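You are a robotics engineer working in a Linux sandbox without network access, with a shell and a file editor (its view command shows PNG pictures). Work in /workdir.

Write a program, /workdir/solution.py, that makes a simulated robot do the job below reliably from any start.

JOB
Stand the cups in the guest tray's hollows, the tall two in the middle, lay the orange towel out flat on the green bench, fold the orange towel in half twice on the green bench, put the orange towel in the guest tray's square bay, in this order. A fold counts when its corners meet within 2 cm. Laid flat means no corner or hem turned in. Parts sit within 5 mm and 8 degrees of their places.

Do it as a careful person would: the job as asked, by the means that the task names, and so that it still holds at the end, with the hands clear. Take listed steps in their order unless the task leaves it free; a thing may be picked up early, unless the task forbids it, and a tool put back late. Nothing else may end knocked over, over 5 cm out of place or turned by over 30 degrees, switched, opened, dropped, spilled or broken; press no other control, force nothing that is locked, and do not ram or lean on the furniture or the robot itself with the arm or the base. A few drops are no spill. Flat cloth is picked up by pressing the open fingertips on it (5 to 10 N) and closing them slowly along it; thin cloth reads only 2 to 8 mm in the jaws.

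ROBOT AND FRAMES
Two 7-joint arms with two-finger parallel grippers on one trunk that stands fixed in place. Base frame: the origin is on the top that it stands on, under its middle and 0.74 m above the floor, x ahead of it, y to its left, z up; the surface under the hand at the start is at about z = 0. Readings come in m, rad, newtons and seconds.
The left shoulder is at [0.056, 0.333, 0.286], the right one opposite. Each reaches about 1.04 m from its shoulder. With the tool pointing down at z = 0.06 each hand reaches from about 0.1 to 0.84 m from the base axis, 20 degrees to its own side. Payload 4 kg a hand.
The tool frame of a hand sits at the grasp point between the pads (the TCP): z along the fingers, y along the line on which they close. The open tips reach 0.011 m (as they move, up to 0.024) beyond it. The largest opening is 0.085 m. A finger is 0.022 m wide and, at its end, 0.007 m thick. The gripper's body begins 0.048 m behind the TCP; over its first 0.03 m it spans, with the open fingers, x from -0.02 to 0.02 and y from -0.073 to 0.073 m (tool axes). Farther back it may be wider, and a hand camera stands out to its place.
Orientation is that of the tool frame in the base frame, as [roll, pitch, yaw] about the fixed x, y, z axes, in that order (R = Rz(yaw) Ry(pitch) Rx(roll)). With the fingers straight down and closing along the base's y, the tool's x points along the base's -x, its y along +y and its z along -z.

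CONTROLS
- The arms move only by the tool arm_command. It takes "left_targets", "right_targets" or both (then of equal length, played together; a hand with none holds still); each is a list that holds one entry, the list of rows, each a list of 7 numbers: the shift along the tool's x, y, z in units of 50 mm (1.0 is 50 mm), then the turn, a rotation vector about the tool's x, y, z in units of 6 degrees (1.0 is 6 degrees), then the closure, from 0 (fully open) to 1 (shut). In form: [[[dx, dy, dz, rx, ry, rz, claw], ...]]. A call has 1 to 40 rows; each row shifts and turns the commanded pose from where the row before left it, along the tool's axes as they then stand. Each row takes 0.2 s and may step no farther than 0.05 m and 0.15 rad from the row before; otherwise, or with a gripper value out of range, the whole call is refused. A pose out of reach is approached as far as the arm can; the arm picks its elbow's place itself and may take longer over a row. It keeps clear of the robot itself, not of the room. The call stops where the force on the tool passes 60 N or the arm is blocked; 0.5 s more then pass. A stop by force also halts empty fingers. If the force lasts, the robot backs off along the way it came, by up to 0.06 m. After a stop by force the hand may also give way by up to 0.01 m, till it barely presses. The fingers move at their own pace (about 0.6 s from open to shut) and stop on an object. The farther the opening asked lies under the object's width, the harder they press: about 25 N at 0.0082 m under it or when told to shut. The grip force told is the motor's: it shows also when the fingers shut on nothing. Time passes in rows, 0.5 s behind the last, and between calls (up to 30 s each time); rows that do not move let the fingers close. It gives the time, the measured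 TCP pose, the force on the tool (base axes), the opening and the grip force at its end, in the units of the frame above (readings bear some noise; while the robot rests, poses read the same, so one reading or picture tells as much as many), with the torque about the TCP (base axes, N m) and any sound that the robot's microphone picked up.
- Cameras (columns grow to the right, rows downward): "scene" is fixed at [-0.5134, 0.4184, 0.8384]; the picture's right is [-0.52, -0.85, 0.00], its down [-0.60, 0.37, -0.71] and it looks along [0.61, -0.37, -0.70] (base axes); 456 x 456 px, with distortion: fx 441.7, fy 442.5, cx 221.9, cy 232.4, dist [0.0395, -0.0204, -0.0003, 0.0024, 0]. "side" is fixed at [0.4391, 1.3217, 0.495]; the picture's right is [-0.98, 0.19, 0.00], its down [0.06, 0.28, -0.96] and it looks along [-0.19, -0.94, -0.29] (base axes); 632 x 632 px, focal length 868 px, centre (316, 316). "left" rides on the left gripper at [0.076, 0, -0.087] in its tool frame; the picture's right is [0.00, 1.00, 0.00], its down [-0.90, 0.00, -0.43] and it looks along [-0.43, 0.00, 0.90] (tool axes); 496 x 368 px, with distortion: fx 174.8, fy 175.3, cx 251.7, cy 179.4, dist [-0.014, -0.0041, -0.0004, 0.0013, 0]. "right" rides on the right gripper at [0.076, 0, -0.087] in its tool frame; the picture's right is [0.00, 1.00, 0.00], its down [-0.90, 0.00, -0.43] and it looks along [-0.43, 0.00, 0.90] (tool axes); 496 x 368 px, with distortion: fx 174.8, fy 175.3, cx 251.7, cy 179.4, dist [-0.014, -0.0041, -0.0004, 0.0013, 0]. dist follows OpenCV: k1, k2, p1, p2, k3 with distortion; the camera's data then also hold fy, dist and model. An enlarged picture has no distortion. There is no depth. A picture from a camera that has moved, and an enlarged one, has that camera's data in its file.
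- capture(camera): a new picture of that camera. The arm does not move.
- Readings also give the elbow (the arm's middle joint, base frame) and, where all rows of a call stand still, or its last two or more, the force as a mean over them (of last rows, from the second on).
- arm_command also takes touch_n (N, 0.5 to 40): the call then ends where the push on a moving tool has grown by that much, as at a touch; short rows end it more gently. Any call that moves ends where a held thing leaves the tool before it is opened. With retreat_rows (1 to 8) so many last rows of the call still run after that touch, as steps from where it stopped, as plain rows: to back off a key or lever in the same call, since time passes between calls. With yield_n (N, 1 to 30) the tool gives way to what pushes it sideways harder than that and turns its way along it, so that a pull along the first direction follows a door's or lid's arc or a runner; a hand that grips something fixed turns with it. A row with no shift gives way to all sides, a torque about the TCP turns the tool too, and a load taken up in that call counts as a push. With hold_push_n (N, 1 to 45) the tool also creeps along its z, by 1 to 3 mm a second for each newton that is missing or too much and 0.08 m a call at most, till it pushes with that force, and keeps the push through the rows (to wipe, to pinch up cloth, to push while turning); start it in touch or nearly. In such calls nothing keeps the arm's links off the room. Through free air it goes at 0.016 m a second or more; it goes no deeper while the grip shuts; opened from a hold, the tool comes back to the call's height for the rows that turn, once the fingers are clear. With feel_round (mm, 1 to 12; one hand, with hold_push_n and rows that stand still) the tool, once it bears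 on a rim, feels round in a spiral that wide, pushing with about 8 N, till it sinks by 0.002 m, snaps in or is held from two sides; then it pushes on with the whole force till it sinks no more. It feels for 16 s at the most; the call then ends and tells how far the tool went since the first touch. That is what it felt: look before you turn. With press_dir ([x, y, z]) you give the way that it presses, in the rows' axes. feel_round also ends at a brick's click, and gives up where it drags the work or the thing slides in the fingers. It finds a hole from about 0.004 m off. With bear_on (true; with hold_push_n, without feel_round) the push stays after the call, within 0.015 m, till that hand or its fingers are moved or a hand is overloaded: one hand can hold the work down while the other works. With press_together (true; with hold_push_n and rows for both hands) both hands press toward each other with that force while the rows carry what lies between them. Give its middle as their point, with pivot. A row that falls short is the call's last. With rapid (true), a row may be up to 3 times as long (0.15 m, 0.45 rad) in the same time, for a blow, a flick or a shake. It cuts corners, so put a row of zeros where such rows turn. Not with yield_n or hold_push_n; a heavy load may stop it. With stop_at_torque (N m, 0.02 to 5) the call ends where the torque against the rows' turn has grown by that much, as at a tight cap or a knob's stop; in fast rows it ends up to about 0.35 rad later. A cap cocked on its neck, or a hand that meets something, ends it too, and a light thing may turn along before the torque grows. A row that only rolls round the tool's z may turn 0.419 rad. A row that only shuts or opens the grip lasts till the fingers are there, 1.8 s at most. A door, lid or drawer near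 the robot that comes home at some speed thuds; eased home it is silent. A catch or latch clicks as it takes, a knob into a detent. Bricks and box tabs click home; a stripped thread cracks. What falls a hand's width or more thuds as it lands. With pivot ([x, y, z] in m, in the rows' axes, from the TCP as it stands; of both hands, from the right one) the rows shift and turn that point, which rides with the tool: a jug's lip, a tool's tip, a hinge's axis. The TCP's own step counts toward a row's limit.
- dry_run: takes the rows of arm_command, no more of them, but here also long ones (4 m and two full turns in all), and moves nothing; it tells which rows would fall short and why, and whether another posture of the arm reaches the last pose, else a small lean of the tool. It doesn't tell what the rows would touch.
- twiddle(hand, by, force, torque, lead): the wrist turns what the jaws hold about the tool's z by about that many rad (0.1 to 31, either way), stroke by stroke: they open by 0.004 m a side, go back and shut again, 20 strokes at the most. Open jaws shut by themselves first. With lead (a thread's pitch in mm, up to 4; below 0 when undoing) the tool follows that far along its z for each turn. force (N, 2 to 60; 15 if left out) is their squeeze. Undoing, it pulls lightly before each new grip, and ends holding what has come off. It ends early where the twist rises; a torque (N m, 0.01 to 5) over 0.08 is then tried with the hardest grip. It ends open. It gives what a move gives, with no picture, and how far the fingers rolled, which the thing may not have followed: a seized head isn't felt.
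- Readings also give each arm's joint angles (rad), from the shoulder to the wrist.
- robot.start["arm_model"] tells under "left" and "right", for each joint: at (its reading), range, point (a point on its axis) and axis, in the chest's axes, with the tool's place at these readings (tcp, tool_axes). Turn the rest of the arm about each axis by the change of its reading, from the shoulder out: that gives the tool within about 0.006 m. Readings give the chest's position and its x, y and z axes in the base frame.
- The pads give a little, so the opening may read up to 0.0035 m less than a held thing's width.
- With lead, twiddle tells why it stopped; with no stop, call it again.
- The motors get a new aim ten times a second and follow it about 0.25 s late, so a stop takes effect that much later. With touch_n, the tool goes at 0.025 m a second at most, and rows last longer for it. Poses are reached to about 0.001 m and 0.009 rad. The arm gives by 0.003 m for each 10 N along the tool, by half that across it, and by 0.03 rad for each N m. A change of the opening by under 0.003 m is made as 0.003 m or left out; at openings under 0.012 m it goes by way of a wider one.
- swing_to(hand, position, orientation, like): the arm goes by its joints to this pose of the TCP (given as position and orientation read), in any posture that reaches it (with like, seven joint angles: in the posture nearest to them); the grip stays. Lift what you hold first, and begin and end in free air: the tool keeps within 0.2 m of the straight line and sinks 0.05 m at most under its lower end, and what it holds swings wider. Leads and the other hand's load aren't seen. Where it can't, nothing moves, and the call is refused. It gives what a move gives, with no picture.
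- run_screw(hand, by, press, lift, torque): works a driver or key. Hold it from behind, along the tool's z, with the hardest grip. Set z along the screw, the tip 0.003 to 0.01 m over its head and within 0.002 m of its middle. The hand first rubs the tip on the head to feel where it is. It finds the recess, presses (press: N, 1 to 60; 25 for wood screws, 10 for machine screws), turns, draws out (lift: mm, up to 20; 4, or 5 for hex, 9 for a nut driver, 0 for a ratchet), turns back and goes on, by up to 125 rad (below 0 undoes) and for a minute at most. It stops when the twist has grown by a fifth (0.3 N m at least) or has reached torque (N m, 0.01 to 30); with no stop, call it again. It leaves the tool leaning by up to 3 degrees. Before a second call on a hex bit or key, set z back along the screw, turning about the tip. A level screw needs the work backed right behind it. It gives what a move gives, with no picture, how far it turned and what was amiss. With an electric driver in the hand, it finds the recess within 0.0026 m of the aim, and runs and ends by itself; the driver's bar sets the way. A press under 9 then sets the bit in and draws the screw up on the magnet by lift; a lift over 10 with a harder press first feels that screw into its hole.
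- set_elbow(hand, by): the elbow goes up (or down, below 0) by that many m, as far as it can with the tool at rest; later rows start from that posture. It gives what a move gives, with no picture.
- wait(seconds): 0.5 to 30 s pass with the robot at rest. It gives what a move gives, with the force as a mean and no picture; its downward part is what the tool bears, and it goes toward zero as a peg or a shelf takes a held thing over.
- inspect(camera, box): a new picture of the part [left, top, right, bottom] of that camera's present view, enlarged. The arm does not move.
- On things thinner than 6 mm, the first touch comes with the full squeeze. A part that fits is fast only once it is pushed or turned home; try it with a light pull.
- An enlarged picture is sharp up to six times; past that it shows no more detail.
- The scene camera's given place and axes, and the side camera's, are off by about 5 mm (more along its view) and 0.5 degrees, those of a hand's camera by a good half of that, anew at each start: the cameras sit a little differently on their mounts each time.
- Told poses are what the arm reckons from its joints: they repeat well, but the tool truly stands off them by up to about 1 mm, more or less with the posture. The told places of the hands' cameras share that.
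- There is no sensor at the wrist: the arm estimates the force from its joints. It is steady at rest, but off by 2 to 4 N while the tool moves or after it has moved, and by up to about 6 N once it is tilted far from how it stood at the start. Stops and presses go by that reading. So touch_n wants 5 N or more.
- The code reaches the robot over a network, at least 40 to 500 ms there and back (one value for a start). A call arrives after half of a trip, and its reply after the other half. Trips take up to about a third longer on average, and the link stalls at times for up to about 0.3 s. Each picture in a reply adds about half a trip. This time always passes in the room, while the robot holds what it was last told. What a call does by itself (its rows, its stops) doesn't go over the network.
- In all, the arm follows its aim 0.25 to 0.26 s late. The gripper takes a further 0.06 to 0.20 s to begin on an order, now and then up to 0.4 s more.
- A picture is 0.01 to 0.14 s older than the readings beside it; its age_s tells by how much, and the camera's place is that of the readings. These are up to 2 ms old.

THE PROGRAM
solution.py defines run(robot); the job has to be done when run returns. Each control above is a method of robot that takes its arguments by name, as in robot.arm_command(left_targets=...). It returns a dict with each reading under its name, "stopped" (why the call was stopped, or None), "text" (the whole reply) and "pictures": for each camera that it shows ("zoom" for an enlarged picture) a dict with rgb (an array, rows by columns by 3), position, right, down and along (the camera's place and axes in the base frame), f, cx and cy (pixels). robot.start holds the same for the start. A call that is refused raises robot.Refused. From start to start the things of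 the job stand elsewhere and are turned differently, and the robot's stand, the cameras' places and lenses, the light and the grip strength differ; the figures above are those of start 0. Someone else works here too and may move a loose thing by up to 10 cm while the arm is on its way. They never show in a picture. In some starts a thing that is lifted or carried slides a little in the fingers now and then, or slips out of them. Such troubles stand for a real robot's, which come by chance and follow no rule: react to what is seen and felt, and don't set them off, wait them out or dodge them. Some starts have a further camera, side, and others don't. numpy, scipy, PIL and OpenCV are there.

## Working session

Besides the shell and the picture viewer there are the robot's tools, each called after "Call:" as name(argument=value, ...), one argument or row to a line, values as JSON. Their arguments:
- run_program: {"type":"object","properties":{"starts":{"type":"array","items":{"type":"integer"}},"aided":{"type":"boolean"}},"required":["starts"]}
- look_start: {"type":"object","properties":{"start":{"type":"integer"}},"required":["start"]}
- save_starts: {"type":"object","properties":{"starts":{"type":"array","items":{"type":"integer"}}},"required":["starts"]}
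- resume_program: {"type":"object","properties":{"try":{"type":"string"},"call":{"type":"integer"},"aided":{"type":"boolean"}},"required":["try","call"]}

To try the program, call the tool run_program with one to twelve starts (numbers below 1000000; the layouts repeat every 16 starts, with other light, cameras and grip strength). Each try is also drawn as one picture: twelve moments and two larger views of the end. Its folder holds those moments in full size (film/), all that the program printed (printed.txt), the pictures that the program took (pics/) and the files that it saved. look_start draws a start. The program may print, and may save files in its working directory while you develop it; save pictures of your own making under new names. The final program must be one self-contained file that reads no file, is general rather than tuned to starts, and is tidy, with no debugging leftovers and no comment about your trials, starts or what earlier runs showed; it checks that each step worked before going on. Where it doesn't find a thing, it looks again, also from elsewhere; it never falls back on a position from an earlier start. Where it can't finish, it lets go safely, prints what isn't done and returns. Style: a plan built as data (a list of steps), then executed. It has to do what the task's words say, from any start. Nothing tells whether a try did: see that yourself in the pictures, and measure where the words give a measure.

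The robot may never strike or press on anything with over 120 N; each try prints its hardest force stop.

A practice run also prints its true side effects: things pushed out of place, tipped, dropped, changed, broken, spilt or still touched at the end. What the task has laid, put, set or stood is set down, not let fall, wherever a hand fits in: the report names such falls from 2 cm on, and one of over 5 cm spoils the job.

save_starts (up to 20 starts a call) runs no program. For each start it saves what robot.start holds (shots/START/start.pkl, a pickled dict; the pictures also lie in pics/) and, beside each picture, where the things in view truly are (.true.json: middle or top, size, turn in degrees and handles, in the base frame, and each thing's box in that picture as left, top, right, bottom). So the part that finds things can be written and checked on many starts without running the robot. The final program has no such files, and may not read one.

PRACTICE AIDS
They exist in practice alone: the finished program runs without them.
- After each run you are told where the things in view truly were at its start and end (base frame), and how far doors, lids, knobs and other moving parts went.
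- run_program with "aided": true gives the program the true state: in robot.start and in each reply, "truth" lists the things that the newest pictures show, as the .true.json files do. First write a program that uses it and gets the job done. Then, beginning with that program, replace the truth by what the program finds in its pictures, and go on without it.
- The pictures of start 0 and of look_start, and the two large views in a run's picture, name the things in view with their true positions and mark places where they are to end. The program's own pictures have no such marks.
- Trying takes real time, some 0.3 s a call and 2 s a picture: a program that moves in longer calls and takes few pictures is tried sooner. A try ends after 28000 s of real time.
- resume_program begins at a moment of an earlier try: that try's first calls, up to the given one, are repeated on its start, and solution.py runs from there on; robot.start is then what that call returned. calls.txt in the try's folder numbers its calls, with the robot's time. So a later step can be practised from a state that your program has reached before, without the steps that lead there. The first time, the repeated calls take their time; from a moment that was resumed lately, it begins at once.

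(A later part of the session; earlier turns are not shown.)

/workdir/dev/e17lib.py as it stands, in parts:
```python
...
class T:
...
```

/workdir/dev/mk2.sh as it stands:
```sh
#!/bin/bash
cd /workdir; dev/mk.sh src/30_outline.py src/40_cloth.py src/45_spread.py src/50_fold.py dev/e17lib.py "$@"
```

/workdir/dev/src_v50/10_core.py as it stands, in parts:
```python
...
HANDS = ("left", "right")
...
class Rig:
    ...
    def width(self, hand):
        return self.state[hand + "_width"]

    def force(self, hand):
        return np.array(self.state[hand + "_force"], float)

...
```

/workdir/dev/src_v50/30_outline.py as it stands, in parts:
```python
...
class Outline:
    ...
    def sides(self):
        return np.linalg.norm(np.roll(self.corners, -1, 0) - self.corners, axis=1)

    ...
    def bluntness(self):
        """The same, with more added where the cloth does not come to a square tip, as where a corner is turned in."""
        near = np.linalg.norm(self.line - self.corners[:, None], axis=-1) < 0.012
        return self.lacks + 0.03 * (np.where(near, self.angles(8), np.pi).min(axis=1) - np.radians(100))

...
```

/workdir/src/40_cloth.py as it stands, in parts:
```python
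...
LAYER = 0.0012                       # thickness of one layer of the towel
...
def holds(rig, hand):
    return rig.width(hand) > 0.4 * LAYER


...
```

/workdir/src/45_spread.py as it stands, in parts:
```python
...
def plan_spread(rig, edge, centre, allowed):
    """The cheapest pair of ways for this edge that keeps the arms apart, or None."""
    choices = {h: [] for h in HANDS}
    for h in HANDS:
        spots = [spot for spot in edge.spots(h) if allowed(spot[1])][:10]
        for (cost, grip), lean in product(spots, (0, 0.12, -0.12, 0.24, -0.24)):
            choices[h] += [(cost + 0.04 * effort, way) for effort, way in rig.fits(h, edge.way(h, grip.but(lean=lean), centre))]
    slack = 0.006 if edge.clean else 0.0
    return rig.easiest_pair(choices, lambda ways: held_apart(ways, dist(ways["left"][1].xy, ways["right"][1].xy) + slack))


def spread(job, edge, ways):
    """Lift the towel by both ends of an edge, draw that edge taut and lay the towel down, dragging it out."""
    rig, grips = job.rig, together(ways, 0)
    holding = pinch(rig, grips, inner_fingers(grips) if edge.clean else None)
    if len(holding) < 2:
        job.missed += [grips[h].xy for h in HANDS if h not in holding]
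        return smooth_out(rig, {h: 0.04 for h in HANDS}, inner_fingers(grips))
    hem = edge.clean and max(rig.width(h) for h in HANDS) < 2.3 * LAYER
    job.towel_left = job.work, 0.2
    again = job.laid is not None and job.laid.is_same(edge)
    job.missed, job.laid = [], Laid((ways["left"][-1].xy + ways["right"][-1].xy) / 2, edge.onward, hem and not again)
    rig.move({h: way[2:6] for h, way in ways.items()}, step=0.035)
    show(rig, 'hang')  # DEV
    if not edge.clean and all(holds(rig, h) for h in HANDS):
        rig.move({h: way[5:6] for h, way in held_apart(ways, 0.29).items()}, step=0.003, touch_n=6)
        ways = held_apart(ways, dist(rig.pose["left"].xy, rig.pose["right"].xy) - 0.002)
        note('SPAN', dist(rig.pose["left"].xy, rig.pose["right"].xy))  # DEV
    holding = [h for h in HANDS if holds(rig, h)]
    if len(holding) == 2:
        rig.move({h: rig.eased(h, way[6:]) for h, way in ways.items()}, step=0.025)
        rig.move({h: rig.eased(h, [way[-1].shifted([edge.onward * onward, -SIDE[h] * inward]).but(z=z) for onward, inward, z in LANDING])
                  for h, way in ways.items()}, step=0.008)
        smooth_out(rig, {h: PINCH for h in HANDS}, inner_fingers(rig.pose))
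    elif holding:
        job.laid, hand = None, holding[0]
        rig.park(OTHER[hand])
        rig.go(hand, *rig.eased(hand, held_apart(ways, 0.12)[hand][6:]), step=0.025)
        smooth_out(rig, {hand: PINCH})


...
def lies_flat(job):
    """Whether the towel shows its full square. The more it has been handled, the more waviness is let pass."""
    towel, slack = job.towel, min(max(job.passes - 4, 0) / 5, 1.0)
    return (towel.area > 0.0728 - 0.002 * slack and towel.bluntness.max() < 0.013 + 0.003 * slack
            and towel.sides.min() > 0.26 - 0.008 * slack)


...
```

```bash
cd /workdir; cat > dev/lost2.py <<'EOF'
import sys,re,ast,glob,numpy as np
rows=[]
for d in [d for r in sys.argv[1].split(',') for d in sorted(glob.glob(f'/workdir/runs/{r}_*'))]:
    L=open(d+'/log.txt').read().split('\n'); area=0
    def st(l):
        P=[ast.literal_eval(x) for x in re.findall(r'\| [lr] (\[.*?\])',l)]; F=[ast.literal_eval(x) for x in re.findall(r'F(\[.*?\])',l)]; w=[float(x)*1000 for x in re.findall(r' w([\d.]+)',l)[:2]]
        return P[0][1]-P[1][1],(F[1][1]-F[0][1])/2,w
    for i,l in enumerate(L):
        if l.startswith('AREA'): area=float(l.split()[1])
        if l.startswith('HELD'): held=ast.literal_eval(l[5:])
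        if l.startswith('SPAN'):
            j=i-1
            while not L[j].startswith('TOWEL hang'): j-=1
            a,b=st(L[j-1]),st(L[i-1]); nxt=next((float(x.split()[1]) for x in L[i:] if x.startswith('AREA')),0)
            rows.append((area,f"{d.split('/')[-1]:12s} A{area*1000:.0f}->{nxt*1000:.0f} held{np.round(np.array(held)*1000).astype(int).tolist()} hang span{a[0]*1000:.0f} F{a[1]:.1f} w{np.round(a[2],1).tolist()} -> +{(b[0]-a[0])*1000:.0f} F{b[1]:.1f} w{np.round(b[2],1).tolist()}"+(' LOST' if min(b[2])<0.5 else '')))
for a,r in sorted(rows):
    if a>0.022 or 'LOST' in r: print(r)
print([r.split('F')[1][:4]+r.split('->')[2][:4] for a,r in rows if a<0.022])
EOF
python3 dev/lost2.py 053,049,042,041,040,038
```

```text
053_start53  A20->31 held[6, 2] hang span171 F0.9 w[6.3, 1.5] -> +29 F-1.4 w[6.3, 0.0] LOST
040_start12  A23->26 held[4, 2] hang span208 F0.6 w[3.3, 2.0] -> +15 F3.9 w[3.3, 2.0]
049_start39  A25->33 held[2, 9] hang span206 F0.0 w[2.2, 8.6] -> +79 F4.2 w[2.2, 8.6]
038_start8   A25->31 held[9, 4] hang span257 F1.2 w[8.6, 4.3] -> +32 F2.6 w[8.6, 4.3]
038_start2   A25->26 held[3, 8] hang span244 F0.1 w[2.8, 2.4] -> +44 F1.8 w[2.8, 2.4]
040_start12  A26->55 held[2, 2] hang span164 F6.4 w[1.5, 2.4] -> +0 F5.4 w[1.5, 2.4]
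038_start2   A26->46 held[2, 3] hang span228 F3.0 w[2.0, 2.8] -> +14 F5.9 w[2.0, 2.8]
049_start33  A26->58 held[3, 2] hang span233 F-0.7 w[2.9, 1.6] -> +16 F2.6 w[2.9, 1.6]
053_start63  A29->56 held[2, 3] hang span201 F3.0 w[2.4, 2.8] -> +4 F3.8 w[2.4, 2.8]
038_start8   A31->32 held[3, 4] hang span194 F4.7 w[3.1, 4.3] -> +6 F0.4 w[3.1, 2.0]
053_start53  A31->40 held[2, 3] hang span222 F0.6 w[2.4, 3.3] -> +26 F4.0 w[2.4, 3.3]
040_start1   A33->62 held[2, 2] hang span214 F0.8 w[2.2, 1.5] -> +22 F3.6 w[2.2, 1.5]
049_start39  A33->53 held[2, 2] hang span193 F0.8 w[2.5, 2.2] -> +13 F2.9 w[2.5, 2.2]
042_start1   A36->45 held[3, 3] hang span240 F0.7 w[3.3, 3.0] -> +30 F3.2 w[3.3, 3.0]
053_start53  A37->54 held[2, 6] hang span188 F4.8 w[2.4, 6.0] -> +0 F4.6 w[2.4, 5.7]
049_start36  A37->63 held[2, 2] hang span237 F2.5 w[2.0, 2.3] -> +5 F3.3 w[2.0, 2.3]
053_start53  A40->37 held[2, 2] hang span215 F1.0 w[2.4, 2.4] -> +34 F3.8 w[2.4, 2.4]
042_start1   A45->70 held[2, 2] hang span199 F0.3 w[2.2, 2.2] -> +29 F2.7 w[2.2, 2.2]
042_start0   A46->55 held[2, 4] hang span232 F0.5 w[2.3, 3.5] -> +27 F3.5 w[2.3, 3.5]
053_start61  A46->63 held[2, 3] hang span235 F-0.4 w[2.4, 2.8] -> +24 F4.9 w[2.4, 2.8]
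038_start2   A47->17 held[2, 1] hang span237 F1.5 w[2.4, 0.8] -> +8 F0.9 w[2.4, 0.0] LOST
042_start0   A47->66 held[2, 2] hang span212 F0.8 w[2.3, 2.3] -> +3 F2.6 w[2.3, 2.3]
040_start0   A49->71 held[2, 2] hang span218 F0.8 w[2.3, 2.3] -> +7 F2.8 w[2.3, 2.3]
041_start8   A49->73 held[2, 2] hang span162 F1.0 w[2.3, 2.3] -> +37 F3.1 w[2.3, 2.3]
038_start1   A50->56 held[5, 2] hang span185 F-0.3 w[4.8, 2.2] -> +23 F0.7 w[3.7, 2.2]
042_start1   A52->36 held[6, 4] hang span210 F4.1 w[5.9, 4.1] -> +25 F-0.3 w[0.0, 2.2] LOST
049_start39  A53->69 held[7, 2] hang span212 F7.1 w[2.5, 1.4] -> +-0 F6.7 w[2.5, 1.4]
041_start0   A55->73 held[2, 2] hang span221 F-0.1 w[2.3, 2.3] -> +11 F3.0 w[2.3, 2.3]
049_start36  A56->32 held[2, 7] hang span205 F5.0 w[2.3, 7.0] -> +37 F-0.6 w[2.3, 0.0] LOST
038_start1   A58->66 held[2, 2] hang span235 F3.3 w[1.5, 1.9] -> +3 F4.1 w[1.5, 1.9]
040_start8   A58->73 held[2, 2] hang span199 F2.0 w[2.3, 2.3] -> +2 F3.8 w[2.3, 2.3]
049_start33  A58->24 held[1, 2] hang span227 F-0.3 w[0.6, 1.9] -> +33 F1.0 w[0.0, 1.9] LOST
040_start1   A58->71 held[2, 2] hang span220 F1.6 w[1.5, 2.2] -> +4 F5.0 w[1.5, 2.2]
040_start12  A62->23 held[2, 7] hang span219 F5.2 w[2.4, 7.3] -> +28 F0.1 w[2.4, 0.0] LOST
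053_start61  A68->46 held[6, 7] hang span218 F3.8 w[2.0, 2.0] -> +8 F-0.2 w[2.0, 0.0] LOST
049_start39  A69->71 held[2, 2] hang span221 F3.0 w[2.5, 2.2] -> +4 F5.3 w[2.5, 2.5]
040_start1   A71->33 held[6, 5] hang span212 F9.9 w[7.8, 2.2] -> +24 F0.2 w[0.0, 2.2] LOST
053_start61  A71->24 held[2, 6] hang span206 F4.3 w[2.4, 6.8] -> +6 F-0.8 w[2.4, 0.0] LOST
038_start8   A72->25 held[7, 2] hang span209 F9.7 w[8.2, 2.3] -> +35 F1.2 w[0.0, 2.3] LOST
053_start49  A74->74 held[2, 5] hang span209 F15.2 w[2.5, 2.5] -> +-3 F6.4 w[2.5, 2.5]
040_start3   A75->71 held[2, 6] hang span207 F18.2 w[2.4, 2.4] -> +-4 F6.7 w[2.0, 2.0]
['-0.2 +49', '-0.7 +17', '-0.3 +38', '0.2  +29', '0.9  +29', '0.5  +44', '0.2  +37', '1.2  +32', '0.0  +24', '-0.5 +32', '-1.2 +24', '-1.2 +29', '0.5  +6 ', '0.6  +35', '-1.1 +26', '4.2  +2 ', '0.6  +30', '-1.2 +38', '-0.1 +28', '1.7  +64', '0.3  +36', '-0.7 +44', '-0.1 +36', '0.8  +27', '-0.7 +13', '-0.7 +27', '0.7  +32', '-0.9 +38', '-0.3 +40', '-0.3 +15', '0.9  +42', '-0.2 +44', '0.2  +69', '0.8  +42', '-0.4 +32', '0.3  +23', '0.3  +41', '-0.5 +28', '0.0  +37', '-1.1 +33', '-0.3 +34', '-1.1 +45', '0.1  +44', '-0.8 +46', '2.3  +41', '0.9  +50', '0.1  +9 ', '1.6  +46', '-0.6 +33', '-0.2 +27', '0.1  +18', '-0.2 +13', '-1.1 +35', '0.2  +35', '1.0  +2 ', '0.7  +42', '-0.7 +53', '0.7  +33', '0.0  +6 ', '0.7  +28', '-0.2 +38', '-0.8 +37', '0.4  +3 ', '-1.2 +23', '-1.3 +27', '-0.5 +2 ', '0.2  +44', '-0.5 +47', '-0.4 +42']
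```

```bash
cd /workdir; python3 - <<'EOF'
s=open('src/45_spread.py').read()
s=s.replace("slack = 0.006 if edge.clean else 0.0\n","slack = 0.006 if edge.clean else -0.008\n")
s=s.replace("    if not edge.clean and all(holds(rig, h) for h in HANDS):\n","    taut = (rig.force(\"right\") - rig.force(\"left\"))[1] / 2 > 2.5\n    if not (edge.clean or taut) and all(rig.width(h) > LAYER for h in HANDS):\n")
open('src/45_spread.py','w').write(s)
EOF
cat > dev/flat.py <<'EOF'
import sys,re,ast,glob,numpy as np,cv2
ims=[]
for d in [d for r in sys.argv[1].split(',') for d in sorted(glob.glob(f'/workdir/runs/{r}_*'))]:
    L=open(d+'/log.txt').read().split('\n'); V=sorted(glob.glob(d+'/v*_s.png'),key=lambda f:int(f.split('/v')[-1].split('_')[0])); k=0
    for i,l in enumerate(L):
        if l.startswith('AREA'):
            a=float(l.split()[1]); S,B=[np.array(ast.literal_eval(x))*1000 for x in re.findall(r'\[.*?\]',l)]
            if a>0.07:
                C=np.array(ast.literal_eval(re.search(r'\[\[.*\]\]',L[i-1])[0]))*1000; T=np.linalg.norm(C-np.roll(C,1,0),axis=1)
                again=any(x.startswith('AREA') for x in L[i+1:])
                if again:
                    print(d.split('/')[-1],k,f'{a*1000:.1f}','sides',S.round().astype(int),'blunt',B.round().astype(int),'true',T.round().astype(int),'z',C[:,2].astype(int),L[i-1].split()[-2:])
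                    im=cv2.resize(cv2.imread(V[k]),(300,300),interpolation=cv2.INTER_AREA); cv2.putText(im,d.split('start')[1]+f' {k}',(3,14),0,0.5,(255,255,255)); ims.append(im)
            k+=1
ims+=[ims[0]*0]*(-len(ims)%6); cv2.imwrite('/workdir/tmp/m.png',np.vstack([np.hstack(ims[i:i+6]) for i in range(0,len(ims),6)]))
EOF
python3 dev/flat.py 053,049
```

```text
053_start49 2 74.2 sides [263 265 266 267] blunt [-1 19  2  9] true [267 268 269 268] z [1 1 1 6] ['0.98', '0.012']
053_start49 3 74.2 sides [265 268 267 263] blunt [ 1 19  3  9] true [269 264 268 270] z [1 1 1 6] ['0.96', '0.012']
053_start55 2 74.6 sides [268 265 268 265] blunt [12  0 19  4] true [267 270 265 270] z [1 1 1 1] ['0.97', '0.008']
053_start55 3 75.7 sides [267 270 271 272] blunt [ 1 17  3  2] true [273 273 269 272] z [1 1 1 1] ['1.0', '0.008']
053_start55 4 75.3 sides [270 267 268 268] blunt [ 3 14  8  2] true [268 273 271 271] z [2 1 1 1] ['0.98', '0.008']
053_start55 5 74.1 sides [270 267 263 268] blunt [ 4 17  3  0] true [264 270 273 268] z [2 1 1 1] ['0.97', '0.013']
053_start56 2 75.3 sides [267 269 267 269] blunt [ 2  6 14  3] true [269 269 271 274] z [1 1 1 1] ['0.97', '0.011']
053_start61 5 71.4 sides [251 237 257 261] blunt [26 25 30  6] true [237 218 253 260] z [1 1 2 4] ['0.93', '0.021']
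053_start62 2 73.6 sides [270 270 273 257] blunt [ 2  1  1 -1] true [261 269 274 273] z [3 1 2 7] ['0.95', '0.012']
053_start63 2 75.0 sides [266 265 267 272] blunt [-2 12 15  6] true [267 272 268 267] z [1 1 4 1] ['0.98', '0.009']
053_start63 3 74.5 sides [265 262 264 271] blunt [ 3 13 16  5] true [264 271 268 267] z [1 1 3 1] ['0.97', '0.01']
053_start63 6 73.5 sides [258 263 268 268] blunt [ 3 24  7  7] true [267 269 260 265] z [ 1  1  1 10] ['0.96', '0.016']
049_start33 2 72.7 sides [261 260 264 268] blunt [ 2 20  2  6] true [266 274 265 264] z [ 1  1  5 16] ['0.98', '0.016']
049_start33 3 72.4 sides [259 261 267 268] blunt [ 0 18  0  5] true [269 274 264 262] z [ 1  1  5 15] ['0.98', '0.015']
049_start33 4 72.2 sides [266 257 262 263] blunt [ 5  6 18  2] true [264 271 262 267] z [ 5  1  3 15] ['0.97', '0.015']
049_start36 6 71.9 sides [250 242 267 261] blunt [ 9 35  7  4] true [264 243 231 274] z [10  1  1  2] ['0.96', '0.014']
049_start37 3 72.7 sides [262 264 263 266] blunt [ 4 11  0  7] true [266 272 267 270] z [ 1  1  1 12] ['0.98', '0.012']
049_start37 4 72.5 sides [260 264 262 266] blunt [ 4 10  2  6] true [265 273 264 272] z [ 1  1  1 12] ['0.97', '0.012']
049_start39 6 70.9 sides [268 235 270 266] blunt [ 8  3 24 15] true [272 251 259 271] z [1 7 7 2] ['0.93', '0.014']
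049_start41 2 72.4 sides [265 264 264 262] blunt [4 2 7 4] true [269 271 267 273] z [1 1 6 1] ['0.98', '0.008']
049_start44 2 72.6 sides [258 262 264 266] blunt [ 1 17 -2  4] true [264 270 263 268] z [ 1  1  1 12] ['0.96', '0.012']
049_start44 3 73.4 sides [258 261 267 268] blunt [ 1 15 -1  7] true [269 272 261 269] z [ 1  1  1 12] ['0.98', '0.012']
049_start46 3 73.4 sides [260 268 268 255] blunt [ 2 12  1  6] true [266 255 262 271] z [ 1  4  1 11] ['0.96', '0.015']
049_start46 4 72.9 sides [268 251 258 265] blunt [10  1 12  8] true [270 270 242 258] z [1 4 1 1] ['0.95', '0.012']
```

View /workdir/tmp/m.png

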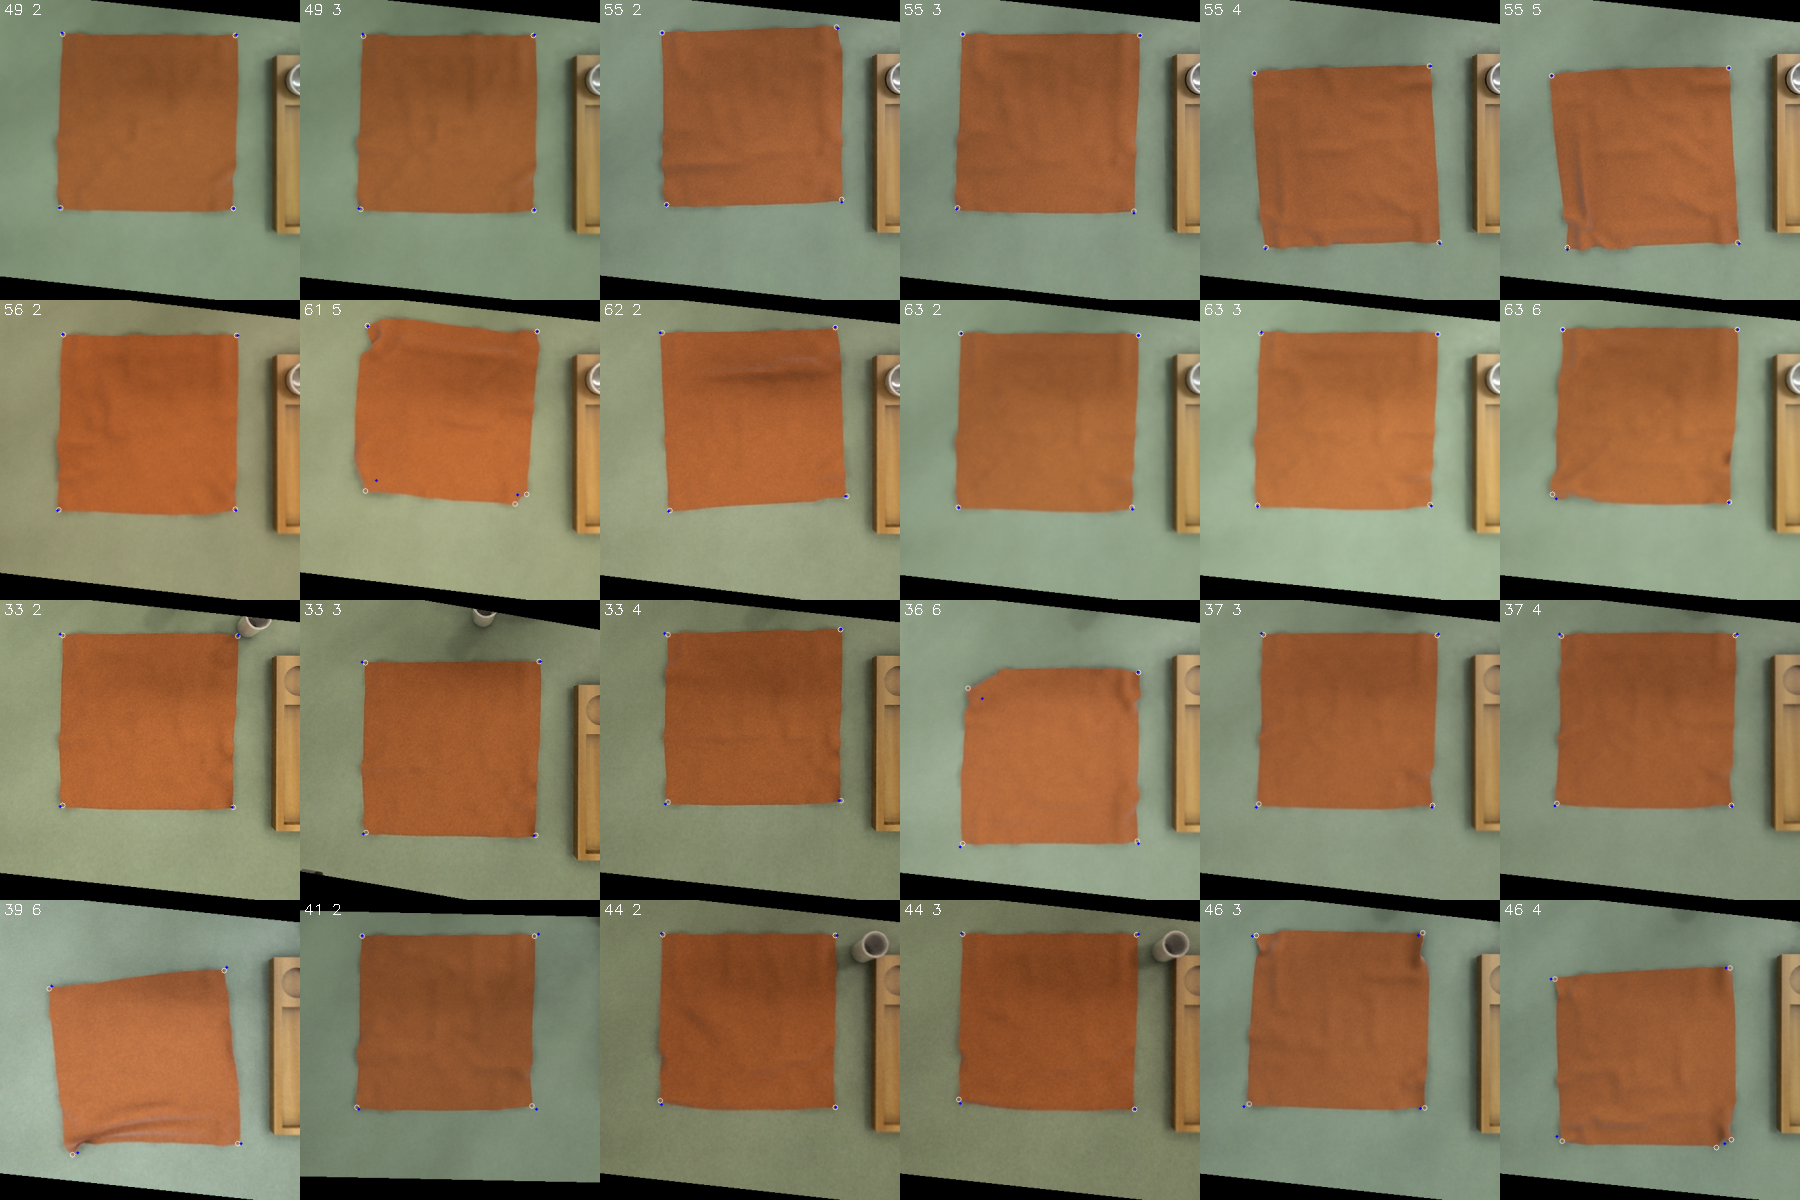

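```bash
cd /workdir; python3 - <<'EOF'
s=open('src/45_spread.py').read()
s=s.replace("""    return (towel.area > 0.0728 - 0.002 * slack and towel.bluntness.max() < 0.013 + 0.003 * slack
            and towel.sides.min() > 0.26 - 0.008 * slack)""","""    return (towel.area > 0.072 - 0.0015 * slack and towel.bluntness.max() < 0.02 + 0.003 * slack
            and towel.sides.min() > 0.256 - 0.004 * slack)""")
open('src/45_spread.py','w').write(s)
EOF
grep -B7 -A3 "^TROUBLE" runs/053_start53/log.txt | cut -c1-520; grep -h -B2 "^TROUBLE" runs/042_start5/log.txt runs/042_start8/log.txt | cut -c1-520;  grep -n "short\|joint 4" runs/053_start53/calls.txt | head
```

```text
  t 331.2 arm | l [0.5936,0.0288,0.3285] F[-1.6,-0.2,0.0] w0.0024 g26.2 ez0.59 q[0.4,0.8,-0.3,0.7,0.2,1.7,2.5] | r [0.5944,-0.186,0.3288] F[-1.5,1.8,-1.3] w0.0024 g25.9 ez0.63 q[0.4,0.6,0.3,1.0,-0.2,1.6,2.0]  
TOWEL hang [[0.588, 0.033, 0.291], [0.623, -0.171, 0.226], [0.558, -0.083, 0.253], [0.666, 0.012, 0.126]] 0.2 0.332
  t 333.7 arm | l [0.5929,0.0454,0.3294] F[-3.2,-2.6,-2.2] w0.0024 g25.9 ez0.60 q[0.4,0.7,-0.3,0.7,0.2,1.6,2.6] | r [0.5949,-0.2035,0.329] F[0.3,5.0,0.3] w0.0024 g25.8 ez0.63 q[0.4,0.6,0.4,1.0,-0.2,1.6,2.0] stopped in row 9 (left hand): the force on the tool changed by as much as was asked; the c 
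SPAN 0.2484
  t 338.3 arm | l [0.3074,0.0457,0.0544] F[-2.7,-1.0,-0.2] w0.0024 g25.6 ez0.64 q[0.7,0.6,-0.2,2.1,0.3,0.5,2.0] | r [0.3045,-0.2026,0.0555] F[2.9,4.3,-0.6] w0.0024 g25.9 ez0.67 q[0.6,0.4,0.2,2.4,-0.3,0.3,1.9]  
  t 341.3 arm | l [0.266,0.0449,0.0257] F[0.2,-1.5,1.4] w0.0024 g25.7 ez0.63 q[0.8,0.6,-0.2,2.2,0.3,0.4,1.9] | r [0.2652,-0.2027,0.028] F[2.0,5.4,1.8] w0.0024 g26.0 ez0.65 q[0.6,0.5,0.1,2.5,-0.3,0.1,1.9]  
  t 349.2 arm | l [0.2647,0.0622,0.0243] F[-1.7,-1.8,4.6] w0.0351 g0.8 ez0.63 q[0.8,0.6,-0.2,2.2,0.3,0.3,1.9] | r [0.2526,-0.2087,0.0253] F[0.0,2.2,8.8] w0.0357 g1.5 ez0.42 q[-0.3,1.3,-1.5,2.5,1.4,1.3,-0.1]  {'right hand out of reach, approached as far as the arm can': 'row 5 (row 5: joint 4 at its end (1 is at the shoulder); short by 0.005 m and 0.0 rad)'}
TROUBLE lay the towel flat an arm did not get to its pose
  t 351.0 arm | l [0.2647,0.0638,0.1045] F[-1.8,1.4,0.3] w0.0513 g0.2 ez0.67 q[0.7,0.4,-0.3,2.1,0.2,0.6,2.0] | r [0.2525,-0.2089,0.0253] F[0.0,2.1,8.3] w0.0357 g1.2 ez0.42 q[-0.3,1.3,-1.5,2.5,1.4,1.3,-0.1]  
  t 352.8 arm | l [0.2648,0.0636,0.1047] F[-1.7,1.4,0.3] w0.0513 g0.0 ez0.67 q[0.7,0.4,-0.3,2.1,0.2,0.6,2.0] | r [0.2527,-0.2094,0.1034] F[0.0,0.2,-0.1] w0.0516 g0.0 ez0.49 q[-0.4,1.1,-1.8,2.4,1.1,1.3,0.0]  
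  t 356.0 arm | l [0.2648,0.0635,0.1047] F[-1.6,1.2,0.3] w0.0513 g0.0 ez0.67 q[0.7,0.4,-0.3,2.1,0.2,0.6,2.0] | r [0.3807,-0.4804,0.2305] F[0.1,-0.1,0.7] w0.0852 g0.3 ez0.49 q[-1.3,1.1,-1.9,1.9,1.0,1.7,1.4]  
GAPS 2 along [55, 50, 51, 41] across [-375, -372, -375, -379] 0.26 0.026 z [1, 4, 20, 24]
SIZE [139, 129, 135, 141] [1, 2, 2, 14]
TROUBLE the camera does not get to the towel's corner
--
GAPS 2 along [70, 33, 35, 49] across [-389, -359, -369, -364] 0.28 0.023 z [1, 11, 23, 1]
SIZE [145, 159, 133, 138] [23, 1, 0, 0]
TROUBLE the camera does not get to the towel's corner
```

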